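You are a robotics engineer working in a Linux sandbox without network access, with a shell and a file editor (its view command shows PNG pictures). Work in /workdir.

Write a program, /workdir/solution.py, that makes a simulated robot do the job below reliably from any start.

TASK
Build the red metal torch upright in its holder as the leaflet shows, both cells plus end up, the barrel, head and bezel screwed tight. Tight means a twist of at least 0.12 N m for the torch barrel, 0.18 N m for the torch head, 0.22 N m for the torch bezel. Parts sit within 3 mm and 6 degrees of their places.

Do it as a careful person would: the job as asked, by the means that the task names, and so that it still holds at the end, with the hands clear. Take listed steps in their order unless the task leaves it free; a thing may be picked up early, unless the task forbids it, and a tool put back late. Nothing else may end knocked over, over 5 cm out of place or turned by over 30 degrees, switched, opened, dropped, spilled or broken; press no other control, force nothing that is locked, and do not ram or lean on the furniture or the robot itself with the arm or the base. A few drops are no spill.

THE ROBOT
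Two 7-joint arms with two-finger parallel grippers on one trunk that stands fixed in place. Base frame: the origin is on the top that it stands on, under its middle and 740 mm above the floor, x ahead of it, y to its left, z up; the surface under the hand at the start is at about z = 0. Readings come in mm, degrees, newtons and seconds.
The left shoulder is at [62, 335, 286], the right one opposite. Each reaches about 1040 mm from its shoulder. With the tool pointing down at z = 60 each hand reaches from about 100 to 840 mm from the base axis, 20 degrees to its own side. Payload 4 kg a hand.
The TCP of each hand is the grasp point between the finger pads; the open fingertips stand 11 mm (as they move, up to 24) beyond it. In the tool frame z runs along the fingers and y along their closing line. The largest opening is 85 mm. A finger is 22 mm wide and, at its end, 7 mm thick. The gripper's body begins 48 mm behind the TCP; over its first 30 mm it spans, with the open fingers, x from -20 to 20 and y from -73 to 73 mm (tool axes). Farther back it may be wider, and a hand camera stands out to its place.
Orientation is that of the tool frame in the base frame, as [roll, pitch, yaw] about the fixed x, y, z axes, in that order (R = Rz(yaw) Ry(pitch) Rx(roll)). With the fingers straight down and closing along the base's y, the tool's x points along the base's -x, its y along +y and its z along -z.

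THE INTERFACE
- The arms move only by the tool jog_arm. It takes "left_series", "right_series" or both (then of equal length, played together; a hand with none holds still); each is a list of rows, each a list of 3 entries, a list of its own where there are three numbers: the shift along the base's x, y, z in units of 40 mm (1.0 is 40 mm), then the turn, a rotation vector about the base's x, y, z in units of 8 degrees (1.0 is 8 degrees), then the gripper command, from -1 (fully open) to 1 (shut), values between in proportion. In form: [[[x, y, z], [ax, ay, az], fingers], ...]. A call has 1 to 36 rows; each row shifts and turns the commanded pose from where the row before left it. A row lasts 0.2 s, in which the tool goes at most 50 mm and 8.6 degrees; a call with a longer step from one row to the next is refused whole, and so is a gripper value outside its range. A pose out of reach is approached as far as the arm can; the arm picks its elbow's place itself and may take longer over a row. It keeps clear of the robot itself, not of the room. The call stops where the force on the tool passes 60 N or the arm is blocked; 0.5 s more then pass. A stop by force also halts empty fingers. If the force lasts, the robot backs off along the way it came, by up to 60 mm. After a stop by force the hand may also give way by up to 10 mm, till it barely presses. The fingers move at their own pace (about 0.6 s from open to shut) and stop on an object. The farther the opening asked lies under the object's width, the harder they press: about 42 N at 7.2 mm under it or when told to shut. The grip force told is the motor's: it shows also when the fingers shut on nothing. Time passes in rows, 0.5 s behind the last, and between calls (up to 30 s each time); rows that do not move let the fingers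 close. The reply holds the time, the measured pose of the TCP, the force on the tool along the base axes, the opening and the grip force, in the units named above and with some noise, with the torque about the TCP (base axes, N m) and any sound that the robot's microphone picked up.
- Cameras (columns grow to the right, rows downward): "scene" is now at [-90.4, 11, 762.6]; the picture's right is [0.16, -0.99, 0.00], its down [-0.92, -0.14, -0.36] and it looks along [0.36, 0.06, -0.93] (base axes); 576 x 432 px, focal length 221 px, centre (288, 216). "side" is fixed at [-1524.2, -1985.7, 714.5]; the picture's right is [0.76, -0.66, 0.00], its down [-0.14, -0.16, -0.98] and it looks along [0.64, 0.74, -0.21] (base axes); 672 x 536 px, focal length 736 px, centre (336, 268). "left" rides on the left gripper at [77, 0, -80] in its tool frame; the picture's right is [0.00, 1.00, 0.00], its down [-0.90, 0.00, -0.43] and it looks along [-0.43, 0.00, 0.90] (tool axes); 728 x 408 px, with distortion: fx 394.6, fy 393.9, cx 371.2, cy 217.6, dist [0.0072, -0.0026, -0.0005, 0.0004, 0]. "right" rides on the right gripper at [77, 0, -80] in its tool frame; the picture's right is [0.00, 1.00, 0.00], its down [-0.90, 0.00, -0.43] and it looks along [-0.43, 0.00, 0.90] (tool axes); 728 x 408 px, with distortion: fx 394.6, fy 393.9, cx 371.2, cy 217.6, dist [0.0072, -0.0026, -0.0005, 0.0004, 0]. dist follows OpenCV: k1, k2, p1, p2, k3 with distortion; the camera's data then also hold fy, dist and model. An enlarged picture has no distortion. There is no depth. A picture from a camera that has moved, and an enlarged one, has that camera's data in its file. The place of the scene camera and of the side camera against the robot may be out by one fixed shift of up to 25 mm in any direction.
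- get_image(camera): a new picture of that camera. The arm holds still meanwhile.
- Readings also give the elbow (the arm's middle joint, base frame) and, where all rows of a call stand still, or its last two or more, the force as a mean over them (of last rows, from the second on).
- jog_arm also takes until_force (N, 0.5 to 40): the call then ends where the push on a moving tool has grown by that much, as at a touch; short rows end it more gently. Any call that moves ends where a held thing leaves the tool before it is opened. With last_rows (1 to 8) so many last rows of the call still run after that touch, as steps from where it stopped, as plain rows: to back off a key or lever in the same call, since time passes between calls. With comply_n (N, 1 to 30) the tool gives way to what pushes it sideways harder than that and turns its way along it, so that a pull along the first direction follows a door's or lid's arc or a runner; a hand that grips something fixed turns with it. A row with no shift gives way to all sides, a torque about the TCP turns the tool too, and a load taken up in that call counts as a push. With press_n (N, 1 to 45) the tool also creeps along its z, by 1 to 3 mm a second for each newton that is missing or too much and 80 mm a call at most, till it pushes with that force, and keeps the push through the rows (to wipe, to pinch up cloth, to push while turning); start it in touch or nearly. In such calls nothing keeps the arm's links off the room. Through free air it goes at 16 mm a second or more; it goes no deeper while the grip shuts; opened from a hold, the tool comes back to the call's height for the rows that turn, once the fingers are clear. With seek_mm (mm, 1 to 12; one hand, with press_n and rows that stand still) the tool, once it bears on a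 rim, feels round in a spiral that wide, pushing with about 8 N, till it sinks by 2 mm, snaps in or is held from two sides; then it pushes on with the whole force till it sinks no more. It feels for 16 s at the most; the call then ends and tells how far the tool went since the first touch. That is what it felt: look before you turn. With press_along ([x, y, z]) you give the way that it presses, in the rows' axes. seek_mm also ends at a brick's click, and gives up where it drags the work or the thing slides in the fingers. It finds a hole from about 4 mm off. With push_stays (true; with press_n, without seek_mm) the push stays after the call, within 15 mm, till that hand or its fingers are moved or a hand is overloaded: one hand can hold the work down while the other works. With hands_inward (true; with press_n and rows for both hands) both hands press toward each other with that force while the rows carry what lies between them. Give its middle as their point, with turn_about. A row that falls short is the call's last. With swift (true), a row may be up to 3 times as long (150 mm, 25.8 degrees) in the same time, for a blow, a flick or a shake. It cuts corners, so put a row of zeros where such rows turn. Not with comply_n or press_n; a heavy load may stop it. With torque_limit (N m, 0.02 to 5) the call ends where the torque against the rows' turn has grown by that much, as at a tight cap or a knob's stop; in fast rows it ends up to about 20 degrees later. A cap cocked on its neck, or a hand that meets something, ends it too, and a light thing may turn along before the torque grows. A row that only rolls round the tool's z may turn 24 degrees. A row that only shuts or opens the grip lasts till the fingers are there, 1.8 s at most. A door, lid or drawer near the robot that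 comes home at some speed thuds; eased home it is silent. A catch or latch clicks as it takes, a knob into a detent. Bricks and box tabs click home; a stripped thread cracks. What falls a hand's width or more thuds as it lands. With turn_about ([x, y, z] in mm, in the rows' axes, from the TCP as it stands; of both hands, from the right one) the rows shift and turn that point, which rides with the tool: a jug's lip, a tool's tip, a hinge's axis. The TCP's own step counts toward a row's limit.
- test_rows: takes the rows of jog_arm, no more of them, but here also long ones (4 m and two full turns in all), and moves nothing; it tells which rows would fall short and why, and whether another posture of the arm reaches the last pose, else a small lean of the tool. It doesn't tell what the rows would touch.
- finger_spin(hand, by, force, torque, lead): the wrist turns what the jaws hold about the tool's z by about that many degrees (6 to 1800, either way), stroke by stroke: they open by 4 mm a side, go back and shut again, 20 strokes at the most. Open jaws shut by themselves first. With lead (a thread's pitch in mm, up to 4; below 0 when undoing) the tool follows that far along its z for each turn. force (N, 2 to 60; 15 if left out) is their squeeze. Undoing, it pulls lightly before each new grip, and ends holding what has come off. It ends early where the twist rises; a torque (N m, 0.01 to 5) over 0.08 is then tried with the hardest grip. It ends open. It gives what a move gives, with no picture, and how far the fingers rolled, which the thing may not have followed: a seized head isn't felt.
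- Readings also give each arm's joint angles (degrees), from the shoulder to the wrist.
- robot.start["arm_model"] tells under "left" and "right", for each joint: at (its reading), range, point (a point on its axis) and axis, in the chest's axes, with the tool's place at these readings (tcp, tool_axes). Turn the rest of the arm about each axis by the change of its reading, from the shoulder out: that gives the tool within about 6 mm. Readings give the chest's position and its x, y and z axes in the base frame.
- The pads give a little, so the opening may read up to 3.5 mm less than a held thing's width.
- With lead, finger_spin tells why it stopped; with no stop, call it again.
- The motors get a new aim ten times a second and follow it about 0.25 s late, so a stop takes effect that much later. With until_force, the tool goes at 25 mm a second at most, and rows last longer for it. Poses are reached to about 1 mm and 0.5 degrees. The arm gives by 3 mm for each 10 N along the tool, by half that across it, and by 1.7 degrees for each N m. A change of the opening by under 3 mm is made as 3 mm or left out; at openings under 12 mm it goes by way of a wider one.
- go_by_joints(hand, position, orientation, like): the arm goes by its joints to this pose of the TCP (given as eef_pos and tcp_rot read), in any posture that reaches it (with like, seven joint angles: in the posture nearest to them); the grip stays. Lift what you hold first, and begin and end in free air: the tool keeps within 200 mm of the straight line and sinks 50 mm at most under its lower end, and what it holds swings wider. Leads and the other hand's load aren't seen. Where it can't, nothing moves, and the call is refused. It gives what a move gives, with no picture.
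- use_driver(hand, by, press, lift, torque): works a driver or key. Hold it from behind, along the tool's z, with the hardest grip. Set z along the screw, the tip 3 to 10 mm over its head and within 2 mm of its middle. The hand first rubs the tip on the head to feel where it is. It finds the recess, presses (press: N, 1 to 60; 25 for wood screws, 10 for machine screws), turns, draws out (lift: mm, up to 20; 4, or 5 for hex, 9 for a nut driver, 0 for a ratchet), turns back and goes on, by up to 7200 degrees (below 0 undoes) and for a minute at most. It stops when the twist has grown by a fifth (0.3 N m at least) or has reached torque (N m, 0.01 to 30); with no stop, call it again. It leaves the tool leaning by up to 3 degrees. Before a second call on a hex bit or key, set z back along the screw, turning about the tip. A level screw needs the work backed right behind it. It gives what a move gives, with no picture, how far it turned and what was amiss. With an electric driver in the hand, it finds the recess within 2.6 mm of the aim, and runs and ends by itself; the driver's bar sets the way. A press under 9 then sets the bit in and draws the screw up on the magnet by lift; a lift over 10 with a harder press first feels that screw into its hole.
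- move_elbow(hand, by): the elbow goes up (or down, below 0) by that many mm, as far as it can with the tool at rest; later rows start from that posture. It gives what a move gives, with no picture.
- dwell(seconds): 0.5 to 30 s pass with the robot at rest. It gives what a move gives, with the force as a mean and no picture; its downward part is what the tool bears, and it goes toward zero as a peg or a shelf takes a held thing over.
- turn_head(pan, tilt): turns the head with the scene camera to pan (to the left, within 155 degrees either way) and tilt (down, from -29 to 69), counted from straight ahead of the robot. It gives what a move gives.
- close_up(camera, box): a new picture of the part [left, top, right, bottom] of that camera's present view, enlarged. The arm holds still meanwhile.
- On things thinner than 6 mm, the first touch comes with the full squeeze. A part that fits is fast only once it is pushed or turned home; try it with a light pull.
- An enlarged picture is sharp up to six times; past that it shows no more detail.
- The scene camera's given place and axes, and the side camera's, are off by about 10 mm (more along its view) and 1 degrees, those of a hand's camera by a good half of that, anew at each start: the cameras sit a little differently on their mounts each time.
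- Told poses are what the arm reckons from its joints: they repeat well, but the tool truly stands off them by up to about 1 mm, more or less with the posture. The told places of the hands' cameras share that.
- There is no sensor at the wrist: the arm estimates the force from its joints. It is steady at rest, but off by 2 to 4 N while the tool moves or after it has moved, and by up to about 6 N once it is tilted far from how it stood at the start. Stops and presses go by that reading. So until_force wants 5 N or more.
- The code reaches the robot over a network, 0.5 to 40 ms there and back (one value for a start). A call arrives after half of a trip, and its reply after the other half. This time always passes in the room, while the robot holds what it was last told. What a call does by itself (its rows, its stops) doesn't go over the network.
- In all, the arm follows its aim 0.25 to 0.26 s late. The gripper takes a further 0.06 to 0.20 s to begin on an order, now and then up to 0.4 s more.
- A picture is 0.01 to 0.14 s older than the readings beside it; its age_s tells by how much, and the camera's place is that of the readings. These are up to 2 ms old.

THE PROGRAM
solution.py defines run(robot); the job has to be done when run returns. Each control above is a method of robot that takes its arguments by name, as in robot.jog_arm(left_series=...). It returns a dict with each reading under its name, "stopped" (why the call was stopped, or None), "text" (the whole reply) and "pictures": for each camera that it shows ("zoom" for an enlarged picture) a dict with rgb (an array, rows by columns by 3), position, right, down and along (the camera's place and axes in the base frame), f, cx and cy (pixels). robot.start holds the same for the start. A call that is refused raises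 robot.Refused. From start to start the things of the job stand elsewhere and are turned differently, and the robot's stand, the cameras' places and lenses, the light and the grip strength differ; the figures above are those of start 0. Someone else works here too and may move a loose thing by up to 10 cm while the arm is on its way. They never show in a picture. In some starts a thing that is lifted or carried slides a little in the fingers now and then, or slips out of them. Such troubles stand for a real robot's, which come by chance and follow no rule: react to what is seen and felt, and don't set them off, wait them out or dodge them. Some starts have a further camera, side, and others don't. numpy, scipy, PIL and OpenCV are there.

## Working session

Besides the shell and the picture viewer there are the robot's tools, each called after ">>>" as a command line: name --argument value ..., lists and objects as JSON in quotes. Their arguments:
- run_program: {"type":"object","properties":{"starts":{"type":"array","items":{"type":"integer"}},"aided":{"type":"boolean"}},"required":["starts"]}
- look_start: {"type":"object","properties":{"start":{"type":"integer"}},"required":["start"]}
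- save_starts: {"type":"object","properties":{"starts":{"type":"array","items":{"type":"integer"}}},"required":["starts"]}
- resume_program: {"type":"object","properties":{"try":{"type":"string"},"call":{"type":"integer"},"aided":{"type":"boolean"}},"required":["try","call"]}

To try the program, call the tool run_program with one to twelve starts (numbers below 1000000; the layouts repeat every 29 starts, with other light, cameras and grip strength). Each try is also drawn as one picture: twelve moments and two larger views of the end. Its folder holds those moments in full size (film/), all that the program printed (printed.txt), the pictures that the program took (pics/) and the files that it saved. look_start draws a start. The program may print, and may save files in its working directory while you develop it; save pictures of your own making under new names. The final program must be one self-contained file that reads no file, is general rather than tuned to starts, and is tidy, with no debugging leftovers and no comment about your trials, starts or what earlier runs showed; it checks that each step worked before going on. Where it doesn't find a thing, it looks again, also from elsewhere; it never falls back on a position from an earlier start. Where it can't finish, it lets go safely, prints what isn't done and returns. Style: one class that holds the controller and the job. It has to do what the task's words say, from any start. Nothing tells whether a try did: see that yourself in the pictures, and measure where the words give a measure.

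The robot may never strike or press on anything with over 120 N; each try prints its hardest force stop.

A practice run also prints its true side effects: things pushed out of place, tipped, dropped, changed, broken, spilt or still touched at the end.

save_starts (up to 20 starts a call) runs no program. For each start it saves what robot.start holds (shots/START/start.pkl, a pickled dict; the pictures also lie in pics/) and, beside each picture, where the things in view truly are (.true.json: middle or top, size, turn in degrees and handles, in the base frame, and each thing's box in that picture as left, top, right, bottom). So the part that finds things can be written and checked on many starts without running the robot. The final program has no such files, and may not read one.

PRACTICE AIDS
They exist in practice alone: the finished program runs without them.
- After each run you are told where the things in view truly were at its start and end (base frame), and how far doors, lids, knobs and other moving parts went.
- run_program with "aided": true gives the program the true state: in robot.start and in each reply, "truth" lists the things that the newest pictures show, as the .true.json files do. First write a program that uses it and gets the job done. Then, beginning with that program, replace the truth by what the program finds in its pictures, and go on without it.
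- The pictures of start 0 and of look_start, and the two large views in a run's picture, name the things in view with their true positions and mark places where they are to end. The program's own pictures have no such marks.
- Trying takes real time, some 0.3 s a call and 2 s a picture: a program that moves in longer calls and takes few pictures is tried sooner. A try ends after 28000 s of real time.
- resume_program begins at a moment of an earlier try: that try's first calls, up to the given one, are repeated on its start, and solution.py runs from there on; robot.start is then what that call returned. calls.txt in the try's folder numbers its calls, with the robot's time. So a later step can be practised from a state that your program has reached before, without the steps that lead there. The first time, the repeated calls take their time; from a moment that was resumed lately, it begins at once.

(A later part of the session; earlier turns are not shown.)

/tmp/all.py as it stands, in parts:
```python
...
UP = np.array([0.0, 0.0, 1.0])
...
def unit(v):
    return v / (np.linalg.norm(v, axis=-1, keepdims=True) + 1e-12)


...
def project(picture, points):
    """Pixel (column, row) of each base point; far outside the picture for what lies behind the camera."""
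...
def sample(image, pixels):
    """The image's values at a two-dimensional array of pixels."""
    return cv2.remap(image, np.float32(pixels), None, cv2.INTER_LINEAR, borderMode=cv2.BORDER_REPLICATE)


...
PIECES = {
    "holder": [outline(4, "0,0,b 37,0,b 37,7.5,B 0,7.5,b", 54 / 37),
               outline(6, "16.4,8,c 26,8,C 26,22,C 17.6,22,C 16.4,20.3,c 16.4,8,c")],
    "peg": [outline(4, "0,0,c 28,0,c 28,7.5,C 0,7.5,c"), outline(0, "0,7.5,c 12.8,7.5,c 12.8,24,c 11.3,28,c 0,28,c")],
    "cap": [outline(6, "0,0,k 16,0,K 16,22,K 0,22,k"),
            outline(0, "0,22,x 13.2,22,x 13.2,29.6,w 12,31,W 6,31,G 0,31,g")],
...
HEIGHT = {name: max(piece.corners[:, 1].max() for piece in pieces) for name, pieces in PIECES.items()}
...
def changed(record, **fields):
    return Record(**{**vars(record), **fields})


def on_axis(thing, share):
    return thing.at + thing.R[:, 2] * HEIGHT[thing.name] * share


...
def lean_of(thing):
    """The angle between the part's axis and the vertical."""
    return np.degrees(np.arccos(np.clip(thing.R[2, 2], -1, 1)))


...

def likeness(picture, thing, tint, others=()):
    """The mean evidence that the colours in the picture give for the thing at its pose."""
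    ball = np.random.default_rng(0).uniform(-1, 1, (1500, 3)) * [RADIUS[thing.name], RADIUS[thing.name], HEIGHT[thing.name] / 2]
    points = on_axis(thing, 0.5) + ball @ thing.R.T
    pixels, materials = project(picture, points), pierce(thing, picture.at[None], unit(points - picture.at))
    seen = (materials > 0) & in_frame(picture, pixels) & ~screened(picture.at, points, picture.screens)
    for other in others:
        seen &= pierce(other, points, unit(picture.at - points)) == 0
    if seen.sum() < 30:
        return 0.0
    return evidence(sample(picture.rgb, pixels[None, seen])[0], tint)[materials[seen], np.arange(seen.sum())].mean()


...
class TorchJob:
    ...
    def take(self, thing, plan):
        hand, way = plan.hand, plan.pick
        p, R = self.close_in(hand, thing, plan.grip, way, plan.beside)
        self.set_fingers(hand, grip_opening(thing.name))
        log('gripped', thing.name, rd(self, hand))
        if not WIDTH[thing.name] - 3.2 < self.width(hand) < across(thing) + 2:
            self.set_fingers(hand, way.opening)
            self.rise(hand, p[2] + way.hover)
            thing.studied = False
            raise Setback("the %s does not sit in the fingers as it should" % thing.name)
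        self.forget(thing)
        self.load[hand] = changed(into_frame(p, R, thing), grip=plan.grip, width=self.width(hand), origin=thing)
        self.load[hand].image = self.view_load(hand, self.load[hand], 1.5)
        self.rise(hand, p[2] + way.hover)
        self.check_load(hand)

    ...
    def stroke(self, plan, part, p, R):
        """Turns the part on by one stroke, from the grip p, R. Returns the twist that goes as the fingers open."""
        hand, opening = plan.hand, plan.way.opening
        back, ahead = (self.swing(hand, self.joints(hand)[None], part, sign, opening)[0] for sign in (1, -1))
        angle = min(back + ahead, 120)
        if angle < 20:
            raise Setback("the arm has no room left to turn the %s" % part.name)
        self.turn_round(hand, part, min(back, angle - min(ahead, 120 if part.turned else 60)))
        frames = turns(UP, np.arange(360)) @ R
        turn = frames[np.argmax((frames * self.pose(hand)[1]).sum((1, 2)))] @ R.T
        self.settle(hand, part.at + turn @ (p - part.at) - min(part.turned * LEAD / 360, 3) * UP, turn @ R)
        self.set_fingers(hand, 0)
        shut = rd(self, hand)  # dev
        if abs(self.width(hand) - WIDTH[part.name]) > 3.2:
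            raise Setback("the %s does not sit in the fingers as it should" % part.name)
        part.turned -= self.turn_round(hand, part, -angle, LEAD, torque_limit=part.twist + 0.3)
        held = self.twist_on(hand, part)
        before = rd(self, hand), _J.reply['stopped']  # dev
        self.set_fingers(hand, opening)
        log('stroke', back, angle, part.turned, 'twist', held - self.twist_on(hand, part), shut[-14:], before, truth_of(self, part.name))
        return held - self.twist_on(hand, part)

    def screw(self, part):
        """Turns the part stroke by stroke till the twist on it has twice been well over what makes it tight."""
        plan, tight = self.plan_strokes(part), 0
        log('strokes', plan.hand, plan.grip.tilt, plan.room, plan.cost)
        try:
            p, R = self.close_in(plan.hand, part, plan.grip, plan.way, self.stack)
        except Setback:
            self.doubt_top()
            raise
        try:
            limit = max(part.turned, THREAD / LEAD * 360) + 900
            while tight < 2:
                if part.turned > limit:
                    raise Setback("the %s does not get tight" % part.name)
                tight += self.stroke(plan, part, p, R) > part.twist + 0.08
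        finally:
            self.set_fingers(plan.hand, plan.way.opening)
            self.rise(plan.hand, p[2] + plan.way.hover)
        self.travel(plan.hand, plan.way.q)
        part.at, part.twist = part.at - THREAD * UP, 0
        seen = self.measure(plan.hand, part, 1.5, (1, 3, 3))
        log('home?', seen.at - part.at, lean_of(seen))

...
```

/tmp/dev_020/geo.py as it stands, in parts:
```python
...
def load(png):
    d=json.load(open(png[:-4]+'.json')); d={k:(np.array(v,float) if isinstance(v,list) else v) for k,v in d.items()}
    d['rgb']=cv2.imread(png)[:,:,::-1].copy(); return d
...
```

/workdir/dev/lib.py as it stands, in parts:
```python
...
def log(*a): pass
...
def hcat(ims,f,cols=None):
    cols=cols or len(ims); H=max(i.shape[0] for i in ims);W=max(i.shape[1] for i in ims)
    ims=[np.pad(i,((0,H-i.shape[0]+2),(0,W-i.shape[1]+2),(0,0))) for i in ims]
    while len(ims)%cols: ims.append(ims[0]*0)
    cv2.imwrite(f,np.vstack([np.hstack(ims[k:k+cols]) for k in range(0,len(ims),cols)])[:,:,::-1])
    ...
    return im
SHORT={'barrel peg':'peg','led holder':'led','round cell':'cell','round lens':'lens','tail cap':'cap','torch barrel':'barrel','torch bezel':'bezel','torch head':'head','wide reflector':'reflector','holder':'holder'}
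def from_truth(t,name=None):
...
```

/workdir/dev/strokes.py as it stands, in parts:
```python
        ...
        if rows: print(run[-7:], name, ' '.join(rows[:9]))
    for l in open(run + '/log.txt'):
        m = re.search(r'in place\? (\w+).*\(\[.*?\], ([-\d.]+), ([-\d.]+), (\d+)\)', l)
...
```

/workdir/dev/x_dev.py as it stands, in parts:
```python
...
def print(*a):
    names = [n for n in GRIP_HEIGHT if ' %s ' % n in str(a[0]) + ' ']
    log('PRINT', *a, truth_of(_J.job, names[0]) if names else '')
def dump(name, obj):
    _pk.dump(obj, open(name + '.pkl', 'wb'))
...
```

View /tmp/a.png

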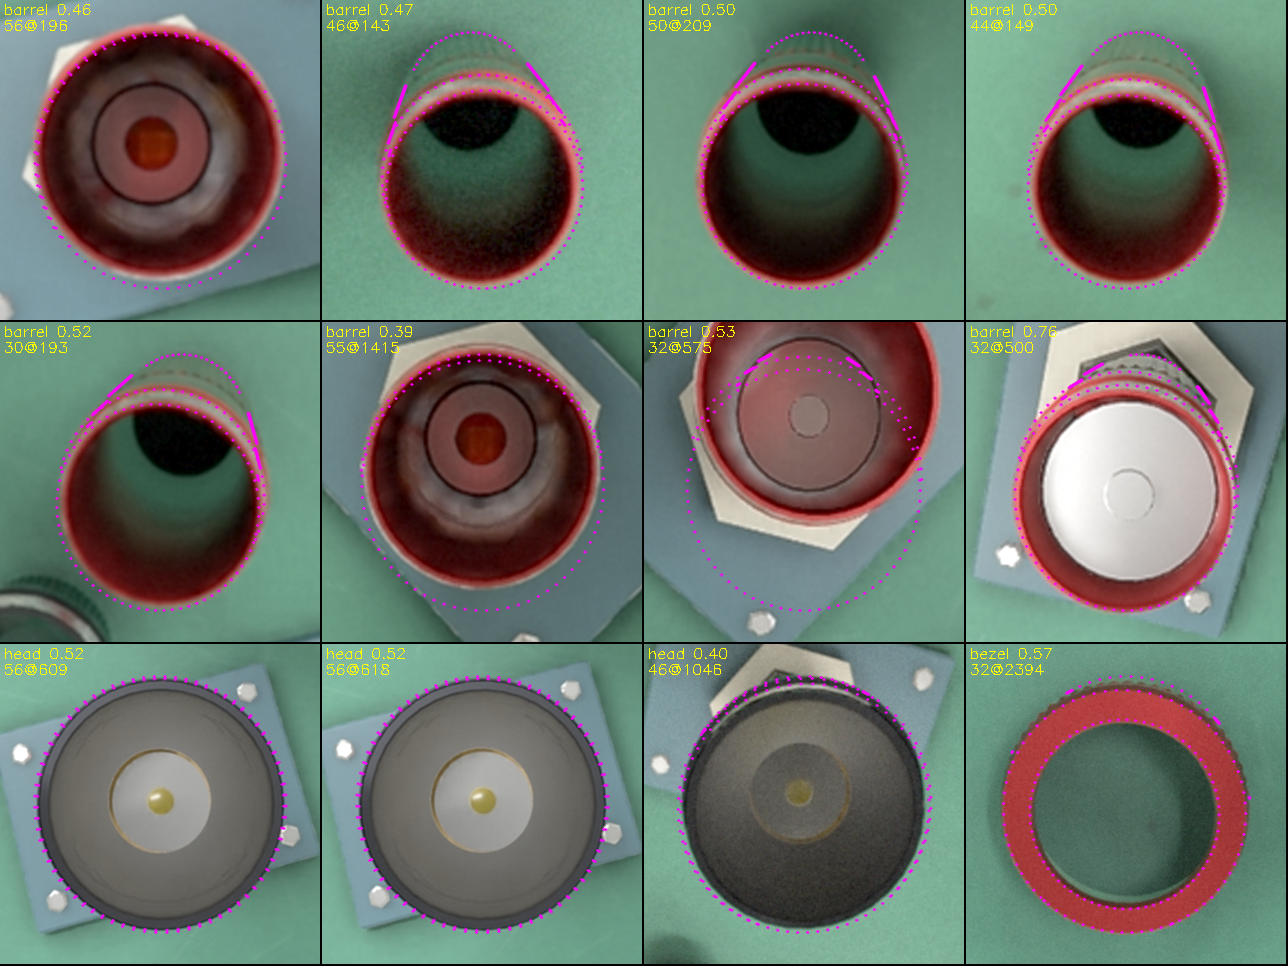

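```bash
cd /workdir; cat > /tmp/collect.py <<'EOF'
exec(open('/workdir/dev/lib.py').read())
import collections, re
Z={'cap':[0,8],'barrel':[0,8,30,34.5],'cell':[0,89],'led':[0,140],'head':[0,135,139.5],'reflector':[0,157.5],'lens':[0,175],'bezel':[0,168,172.5]}
out=collections.defaultdict(list)
for d in sorted(glob.glob('/workdir/runs/021_*')+glob.glob('/workdir/runs/020_*')):
    L=open(d+'/log.txt').read().split('\n'); bad=10**9
    n=collections.Counter(); screwed=set(); stop=False
    meas={}
    for l in L:
        m=re.match(r'\[(\d+) \d+\]\s+(\S+) ?(\S*)',l)
        if not m: continue
        c,w,a=int(m.group(1)),m.group(2),m.group(3)
        if w=='measure': meas[c]=a
        if w=='PRINT' and ('get tight' in l or 'no room left' in l or ('does not sit' in l and ('head' in l or 'bezel' in l))): break
    for f in sorted(glob.glob(d+'/k*.pkl'),key=lambda f:int(f.split('/k')[-1][:-4])):
        p,T,c,tag=pickle.load(open(f,'rb')); t=T[0]
        if c>max(meas): break
        if c in meas and hasattr(t,'likeness') and t.name in Z and t.fit>0.4 and t.likeness>-0.9:
            z=min(Z[t.name],key=lambda z:abs(z-t.at[2]))
            if lean_of(t)>45: out[t.name+'_lying'].append((p,t,tag,d[-2:],c)); continue
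            if abs(z-t.at[2])>3.5 or (d[-2:]=='32' and 560<c<600): continue
            top=on_axis(t,1); ray=top-p.at; top=p.at+ray*(z+HEIGHT[t.name]-p.at[2])/ray[2]
            R=Rotation.align_vectors(UP,t.R[:,2])[0].as_matrix()@t.R
            p=changed(p); del p.told
            out[t.name].append((p,changed(t,at=top-HEIGHT[t.name]*UP,R=R),tag,d[-2:],c))
pickle.dump(dict(out),open('/tmp/meas.pkl','wb')); print({k:len(v) for k,v in out.items()})
EOF
python3 /tmp/collect.py; cat > /tmp/scan.py <<'EOF'
exec(open('/workdir/dev/lib.py').read())
D=pickle.load(open('/tmp/meas.pkl','rb'))
ims=[]
for name,zr,rr in (('barrel',(100,120),(11,19)),('head',(26,46),(17,25)),('bezel',(4,24),(18,27)),('reflector',(10,26),(15,24)),('lens',(0,13),(15,24)),('cell',(40,53),(9,15)),('led',(3,16),(8,16))):
    r,z=np.meshgrid(np.arange(*rr,0.05),np.arange(zr[1],zr[0],-0.1)); acc=np.zeros((2,)+r.shape); n=0
    for p,t,tag,s,c in D[name][:70]:
        eye=p.at-t.at; az=np.arctan2(eye[1],eye[0]); scale=p.focal[0]/np.linalg.norm(on_axis(t,1)-p.at)
        im=cv2.GaussianBlur(np.sqrt(np.float32(p.rgb)+4),(0,0),max(0.6,0.1*scale))
        for a in np.radians(np.arange(-165,180,30)):
            o=np.array([np.cos(az+a),np.sin(az+a),0]); P=t.at+r[...,None]*o+z[...,None]*UP
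            u=project(p,P); nn=unit(project(p,P+0.1*np.cross(UP,o))-u)@[[0,1],[-1,0]]*max(0.6,0.12*scale)
            st=np.linalg.norm(sample(im,u+nn)-sample(im,u-nn),axis=2); acc[int(abs(a)>np.pi/2)]+=st/(st+0.8)/6
        n+=1
    acc/=n
    for k in (0,1):
        im=cv2.applyColorMap(np.uint8(np.clip(acc[k]/0.7,0,1)*255),cv2.COLORMAP_TURBO)[:,:,::-1].copy()
        for piece in PIECES[name]:
            pts=np.c_[(piece.corners[:,0]-rr[0])/0.05,(zr[1]-piece.corners[:,1])/0.1].astype(int)
            cv2.polylines(im,[pts],False,(255,255,255),1)
            for q,m in zip(pts,piece.materials):
                if m.isupper(): cv2.circle(im,tuple(int(v) for v in q),3,(255,0,255),-1)
        for x in range(int(rr[0])+1,int(rr[1])): cv2.putText(im,str(x),(int((x-rr[0])/0.05)-6,im.shape[0]-2),0,.3,(255,255,255))
        cv2.putText(im,name+(' near',' far')[k]+' z%d-%d'%zr,(2,10),0,.35,(255,255,255)); ims.append(cv2.resize(im,None,fx=1.4,fy=1.4))
hcat(ims,'/tmp/a.png',6)
EOF
python3 /tmp/scan.py
```

```text
{'cap': 58, 'barrel_lying': 36, 'barrel': 112, 'cell': 41, 'led': 24, 'head': 33, 'reflector': 8, 'lens': 8, 'bezel': 10, 'cell_lying': 4}
```

View /tmp/a.png

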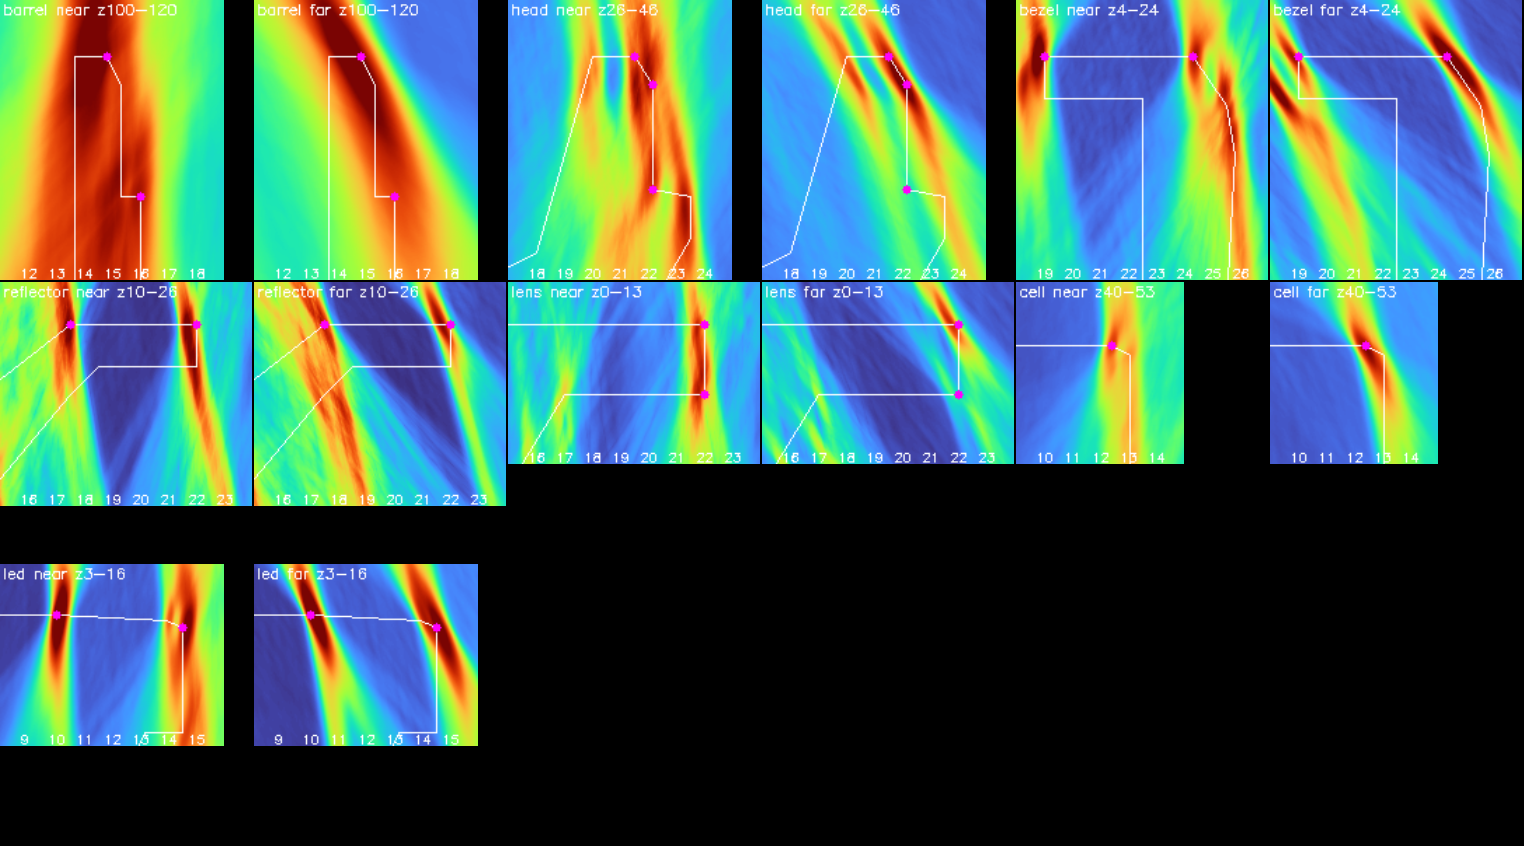

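```bash
cd /workdir/dev; wc -l *.py; cat build.sh; cat p0_head.py p1_kin.py p2_pic.py
```

```text
    38 base.py
    22 e1.py
    28 e2.py
    42 geo.py
    72 kin.py
   106 lib.py
    11 mont.py
    10 p0_head.py
   163 p1_kin.py
    64 p2_pic.py
   253 p3_vis.py
   207 p3a_find.py
    84 p3b_grip.py
   412 p4_ctl.py
   220 p5_man.py
   382 p6_job.py
    15 strokes.py
    33 x_common.py
    53 x_dev.py
    29 x_dims.py
    24 x_m2.py
    11 x_m3.py
    53 x_mech1.py
    10 x_run.py
     8 x_survey.py
  2350 total
#!/bin/bash
cd /workdir/dev; cat p[0-9]*.py "$@" > ../solution.py; python3 -m py_compile ../solution.py
"""Builds the metal torch in its holder, in the leaflet's order. Lengths are in mm, angles in degrees."""
import functools
from types import SimpleNamespace as Record

import cv2
import numpy as np
from scipy import ndimage
from scipy.optimize import least_squares
from scipy.spatial.transform import Rotation

UP = np.array([0.0, 0.0, 1.0])
HANDS = ("left", "right")
OTHER = {"left": "right", "right": "left"}


class Setback(Exception):
    """A step did not work; it may be tried again."""


# ---------------------------------------------------------------- geometry

def unit(v):
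    return v / (np.linalg.norm(v, axis=-1, keepdims=True) + 1e-12)


def turns(axis, degrees):
    """Rotation matrices about one unit axis, for an angle or an array of them."""
    a = np.radians(degrees)[..., None, None]
    x, y, z = axis
    k = np.array([[0, -z, y], [z, 0, -x], [-y, x, 0]])
    return np.eye(3) + np.sin(a) * k + (1 - np.cos(a)) * (k @ k)


def tool_frame(yaw, tilt):
    """Fingers down and closing level, the camera's side toward yaw, the tips swung that way by tilt."""
    return turns(UP, yaw) @ np.diag([1.0, -1.0, -1.0]) @ turns([0, 1, 0], tilt)


def grid(*axes):
    """Every combination of the given values, as one flat array for each."""
    return [a.ravel() for a in np.meshgrid(*[np.asarray(a, float) for a in axes], indexing="ij")]


def cylinder(foot, top, radius):
    foot, top = np.array(foot, float), np.array(top, float)
    return np.r_[(foot + top) / 2, unit(top - foot), np.linalg.norm(top - foot) / 2, radius]


def cylinder_distance(points, cylinders):
    """Signed distance from each point to the nearest of the cylinders."""
    best = np.full(points.shape[:-1], 1e4, np.float32)
    for c in np.float32(cylinders):
        d = points - c[:3]
        along = d @ c[3:6]
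        across = np.sqrt(np.maximum(np.einsum("...i,...i", d, d) - along ** 2, 0)) - c[7]
        along = np.abs(along) - c[6]
        outside = np.hypot(np.maximum(along, 0), np.maximum(across, 0))
        best = np.minimum(best, outside + np.minimum(np.maximum(along, across), 0))
    return best


# ---------------------------------------------------------------- the arms

def arm_from(model, chest):
    """The arm's joints with all readings at zero, in the base frame."""
    R, t = np.eye(3), np.zeros(3)
    points, axes = [], []
    for point, axis, at in zip(model["point"], model["axis"], model["at"]):
        point, axis = np.array(point), unit(np.array(axis))
        points.append(R @ point + t + chest)
        axes.append(np.round(R @ axis))
        back = turns(axis, -at)
        t, R = R @ (point - back @ point) + t, R @ back
    points, tcp = np.array(points), R @ np.array(model["tcp"]) + t + chest
    low, high = np.array(model["range"], float).T
    return Record(points=points, axes=np.array(axes), tcp=tcp, low=low, high=high,
                  tool=np.round(R @ np.array(model["tool_axes"]).T), shoulder=np.r_[points[0, :2], points[1, 2]],
                  upper=points[3, 2] - points[1, 2], fore=points[5, 2] - points[3, 2], hand=tcp[2] - points[5, 2])


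def forward(arm, q):
    """TCP, tool axes, joint points and joint axes for each row of joint angles."""
    q = np.atleast_2d(q)
    R, t = np.tile(np.eye(3), (len(q), 1, 1)), np.zeros((len(q), 3))
    points, axes = [], []
    for k in range(7):
        points.append(R @ arm.points[k] + t)
        axes.append(R @ arm.axes[k])
        R = R @ turns(arm.axes[k], q[:, k])
        t = points[-1] - R @ arm.points[k]
    return R @ arm.tcp + t, R @ arm.tool, np.stack(points, 1), np.stack(axes, 1)


def follow(arm, q, p, R, steps=3):
    """The least joint motion from q to the poses, as a jog makes it; NaN where they are out of reach."""
    lost = np.isnan(q[:, 0])
    q = np.nan_to_num(q)
    for step in range(steps + 1):
        at, frame, points, axes = forward(arm, q)
        off = np.hstack([(p - at) / 300, Rotation.from_matrix(R @ frame.transpose(0, 2, 1)).as_rotvec()])
        if step < steps:
            J = np.concatenate([np.cross(axes, at[:, None] - points) / 300, axes], 2)
            gain = np.linalg.solve(J.transpose(0, 2, 1) @ J + 1e-5 * np.eye(6), off[..., None])
            q = q + np.clip(np.degrees((J @ gain)[..., 0]), -25, 25)
    q[lost | (np.linalg.norm(off, axis=1) > 0.002) | (joint_room(arm, q) < 0)] = np.nan
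    return q


def joint_room(arm, q):
    """Degrees left to the nearest joint limit, beyond a reserve."""
    return (np.minimum(q - arm.low, arm.high - q) - [8, 8, 8, 3, 8, 3, 6]).min(-1)


def ball_joint(R, small):
    """Angles about z, y and z that make R, with the one at index small within a quarter turn."""
    a = np.degrees(np.stack([np.arctan2(R[:, 1, 2], R[:, 0, 2]), np.arccos(np.clip(R[:, 2, 2], -1, 1)),
                             np.arctan2(R[:, 2, 1], -R[:, 2, 0])], 1))
    return np.where(np.abs(a[:, [small]]) > 90, a * [1, -1, 1] + [180, 0, 180], a)


def inverse(arm, p, R, swivel):
    """Joint angles for the poses with the elbow up, swung sideways by swivel; NaN where out of reach."""
    d = p - arm.hand * R[:, :, 2] - arm.shoulder
    n, d = np.clip(np.linalg.norm(d, axis=1), 200, arm.upper + arm.fore - 1), unit(d)
    up = unit(UP - d * d[:, 2:])
    side, s = np.cross(up, d), np.radians(swivel)[:, None]
    up, side = np.cos(s) * up + np.sin(s) * side, np.cos(s) * side - np.sin(s) * up
    lift = np.arccos((arm.upper ** 2 + n ** 2 - arm.fore ** 2) / (2 * arm.upper * n))[:, None]
    bend = 180 - np.degrees(np.arccos((arm.upper ** 2 + arm.fore ** 2 - n ** 2) / (2 * arm.upper * arm.fore)))
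    z = np.cos(lift) * d + np.sin(lift) * up
    upper = np.stack([np.cross(side, z), side, z], 2)
    wrist = (upper @ turns([0, 1, 0], bend)).transpose(0, 2, 1) @ R @ arm.tool.T
    q = np.hstack([ball_joint(upper, 2), bend[:, None], ball_joint(wrist, 0)])
    return follow(arm, (q * arm.axes.sum(1) + 180) % 360 - 180, p, R, 4)


def tip_length(width):
    """How far the fingertips stand beyond the TCP at this opening."""
    return np.sqrt(57.15 ** 2 - (width / 2 - 5) ** 2) - 32.2


def finger_balls(width):
    """Balls (x, y, z, radius) in the tool frame that fill the two finger pads."""
    tip, y = tip_length(width), width / 2
    return np.array([(x, side * (y + r), tip - back, r) for side in (-1, 1)
                     for back, r, xs in ((3.7, 3.7, (-7.5, 0, 7.5)), (11, 4, (-7.5, 0, 7.5)),
                                         (20, 6, (-6, 6)), (31, 7, (-6, 6))) for x in xs])


def body_balls(width):
    """Balls that fill the gripper's linkage and body, its camera and the wrist."""
    tip, y = tip_length(width), width / 2
    balls = [(79, 0, -93, 25), (-41, 0, -88, 23), (-41, 0, -110, 23), (0, 0, -105, 42), (0, 0, -140, 42),
             (0, 0, -175, 42), (0, 0, -215, 43), (0, 0, -260, 52)]
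    for side in (-1, 1):
        balls += [(55, side * 20, -148, 31), (0, side * 18, -69, 23), (0, side * 52, -68, 22),
                  (0, side * (y + 54) / 2, (tip - 112) / 2, 22)]
        balls += [(x, side * (y + 19), tip - 45, 14) for x in (-6, 6)]
    return np.array(balls, float)


def link_balls(points):
    """Centres (for each posture) and radii of balls that fill the upper arm and the forearm."""
    shoulder, elbow, wrist = points[:, [1]], points[:, [3]], points[:, [5]]
    upper, fore = np.linspace(0, 1, 8)[:, None], np.linspace(0, 1, 7)[1:, None]
    centres = np.concatenate([shoulder + upper * (elbow - shoulder), elbow + fore * (wrist - elbow)], 1)
    return centres, np.array([64, 58, 50, 50, 50, 50, 58, 64, 56, 48, 44, 44, 46, 56.0])


PARKED = np.array([0, -8, 0, 32, 0, 95, 0.0])
MAST = [cylinder((0, 0, 0), (0, 0, 85), 54), cylinder((-10, 0, 100), (-165, 0, 740), 18),
        cylinder((-165, 0, 700), (-165, 0, 950), 110)]
MAST += [cylinder((x, 0, 82), (x, 0, 120), 39) for x in (-88, -45, 0, 42)]


# ---------------------------------------------------------------- pictures

def picture_from(shot):
    axes = Rotation.from_matrix(np.array([shot["right"], shot["down"], shot["along"]], float).T).as_matrix()
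    return Record(rgb=np.ascontiguousarray(shot["rgb"], np.uint8), at=np.array(shot["position"], float), axes=axes,
                  focal=np.array([shot["f"], shot.get("fy", shot["f"])], float),
                  centre=np.array([shot["cx"], shot["cy"]], float) - 0.5,
                  dist=np.array(shot.get("dist", np.zeros(5)), float))


def project(picture, points):
    """Pixel (column, row) of each base point; far outside the picture for what lies behind the camera."""
    d = (points - picture.at) @ picture.axes
    x, y = (np.clip(d[..., k] / np.maximum(d[..., 2], 1e-3), -3, 3) for k in (0, 1))
    if picture.dist.any():
        k1, k2, p1, p2, k3 = picture.dist
        r = np.minimum(x * x + y * y, 2)
        x, y = x * k + 2 * p1 * x * y + p2 * (r + 2 * x * x), y * k + p1 * (r + 2 * y * y) + 2 * p2 * x * y
    return np.stack([x, y], -1) * picture.focal + picture.centre


def in_frame(picture, pixels, border=0):
    return ((pixels >= border) & (pixels <= np.array(picture.rgb.shape[1::-1]) - 1 - border)).all(-1)


def sample(image, pixels):
    """The image's values at a two-dimensional array of pixels."""
    return cv2.remap(image, np.float32(pixels), None, cv2.INTER_LINEAR, borderMode=cv2.BORDER_REPLICATE)


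def tints(rgb):
    """Red against green, blue against green and brightness, as logarithms."""
    r, g, b = np.moveaxis(np.log(np.float32(rgb) + 12), -1, 0)
    return np.stack([r - g, b - g, g], -1)


def mat_tint(rgb):
    """The tints of the green mat in this picture, or None if it shows none."""
    t = tints(rgb[::4, ::4]).reshape(-1, 3)
    t = t[(t[:, 0] < -0.25) & (t[:, 1] < 0) & (t[:, 1] - t[:, 0] > 0.1) & (t[:, 2] > 4)]
    return np.median(t, 0) if len(t) > 200 else None


def is_mat(t):
    """Where tints, taken against the mat's, are those of the mat in light or shade."""
    shade = np.minimum(t[..., 2], 0)
    return (np.abs(t[..., 0] + 0.06 * shade) < 0.13) & (np.abs(t[..., 1]) < 0.1) & (t[..., 2] > -1.0)


def screened(eye, points, balls):
    """Which points are hidden from the eye by any of the balls (x, y, z, radius)."""
    rays = np.float32(points.reshape(-1, 3) - eye)
    length = np.linalg.norm(rays, axis=1)
    to_ball = np.float32(balls[:, :3] - eye)
    along = np.clip((rays / length[:, None]) @ to_ball.T, 0, length[:, None])
    hidden = ((to_ball ** 2).sum(1) - along ** 2 < balls[:, 3] ** 2) & (along > 0) & (along < length[:, None])
    return hidden.any(1).reshape(points.shape[:-1])


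def disc(radius):
    return cv2.getStructuringElement(cv2.MORPH_ELLIPSE, (2 * int(radius) + 1,) * 2)
```

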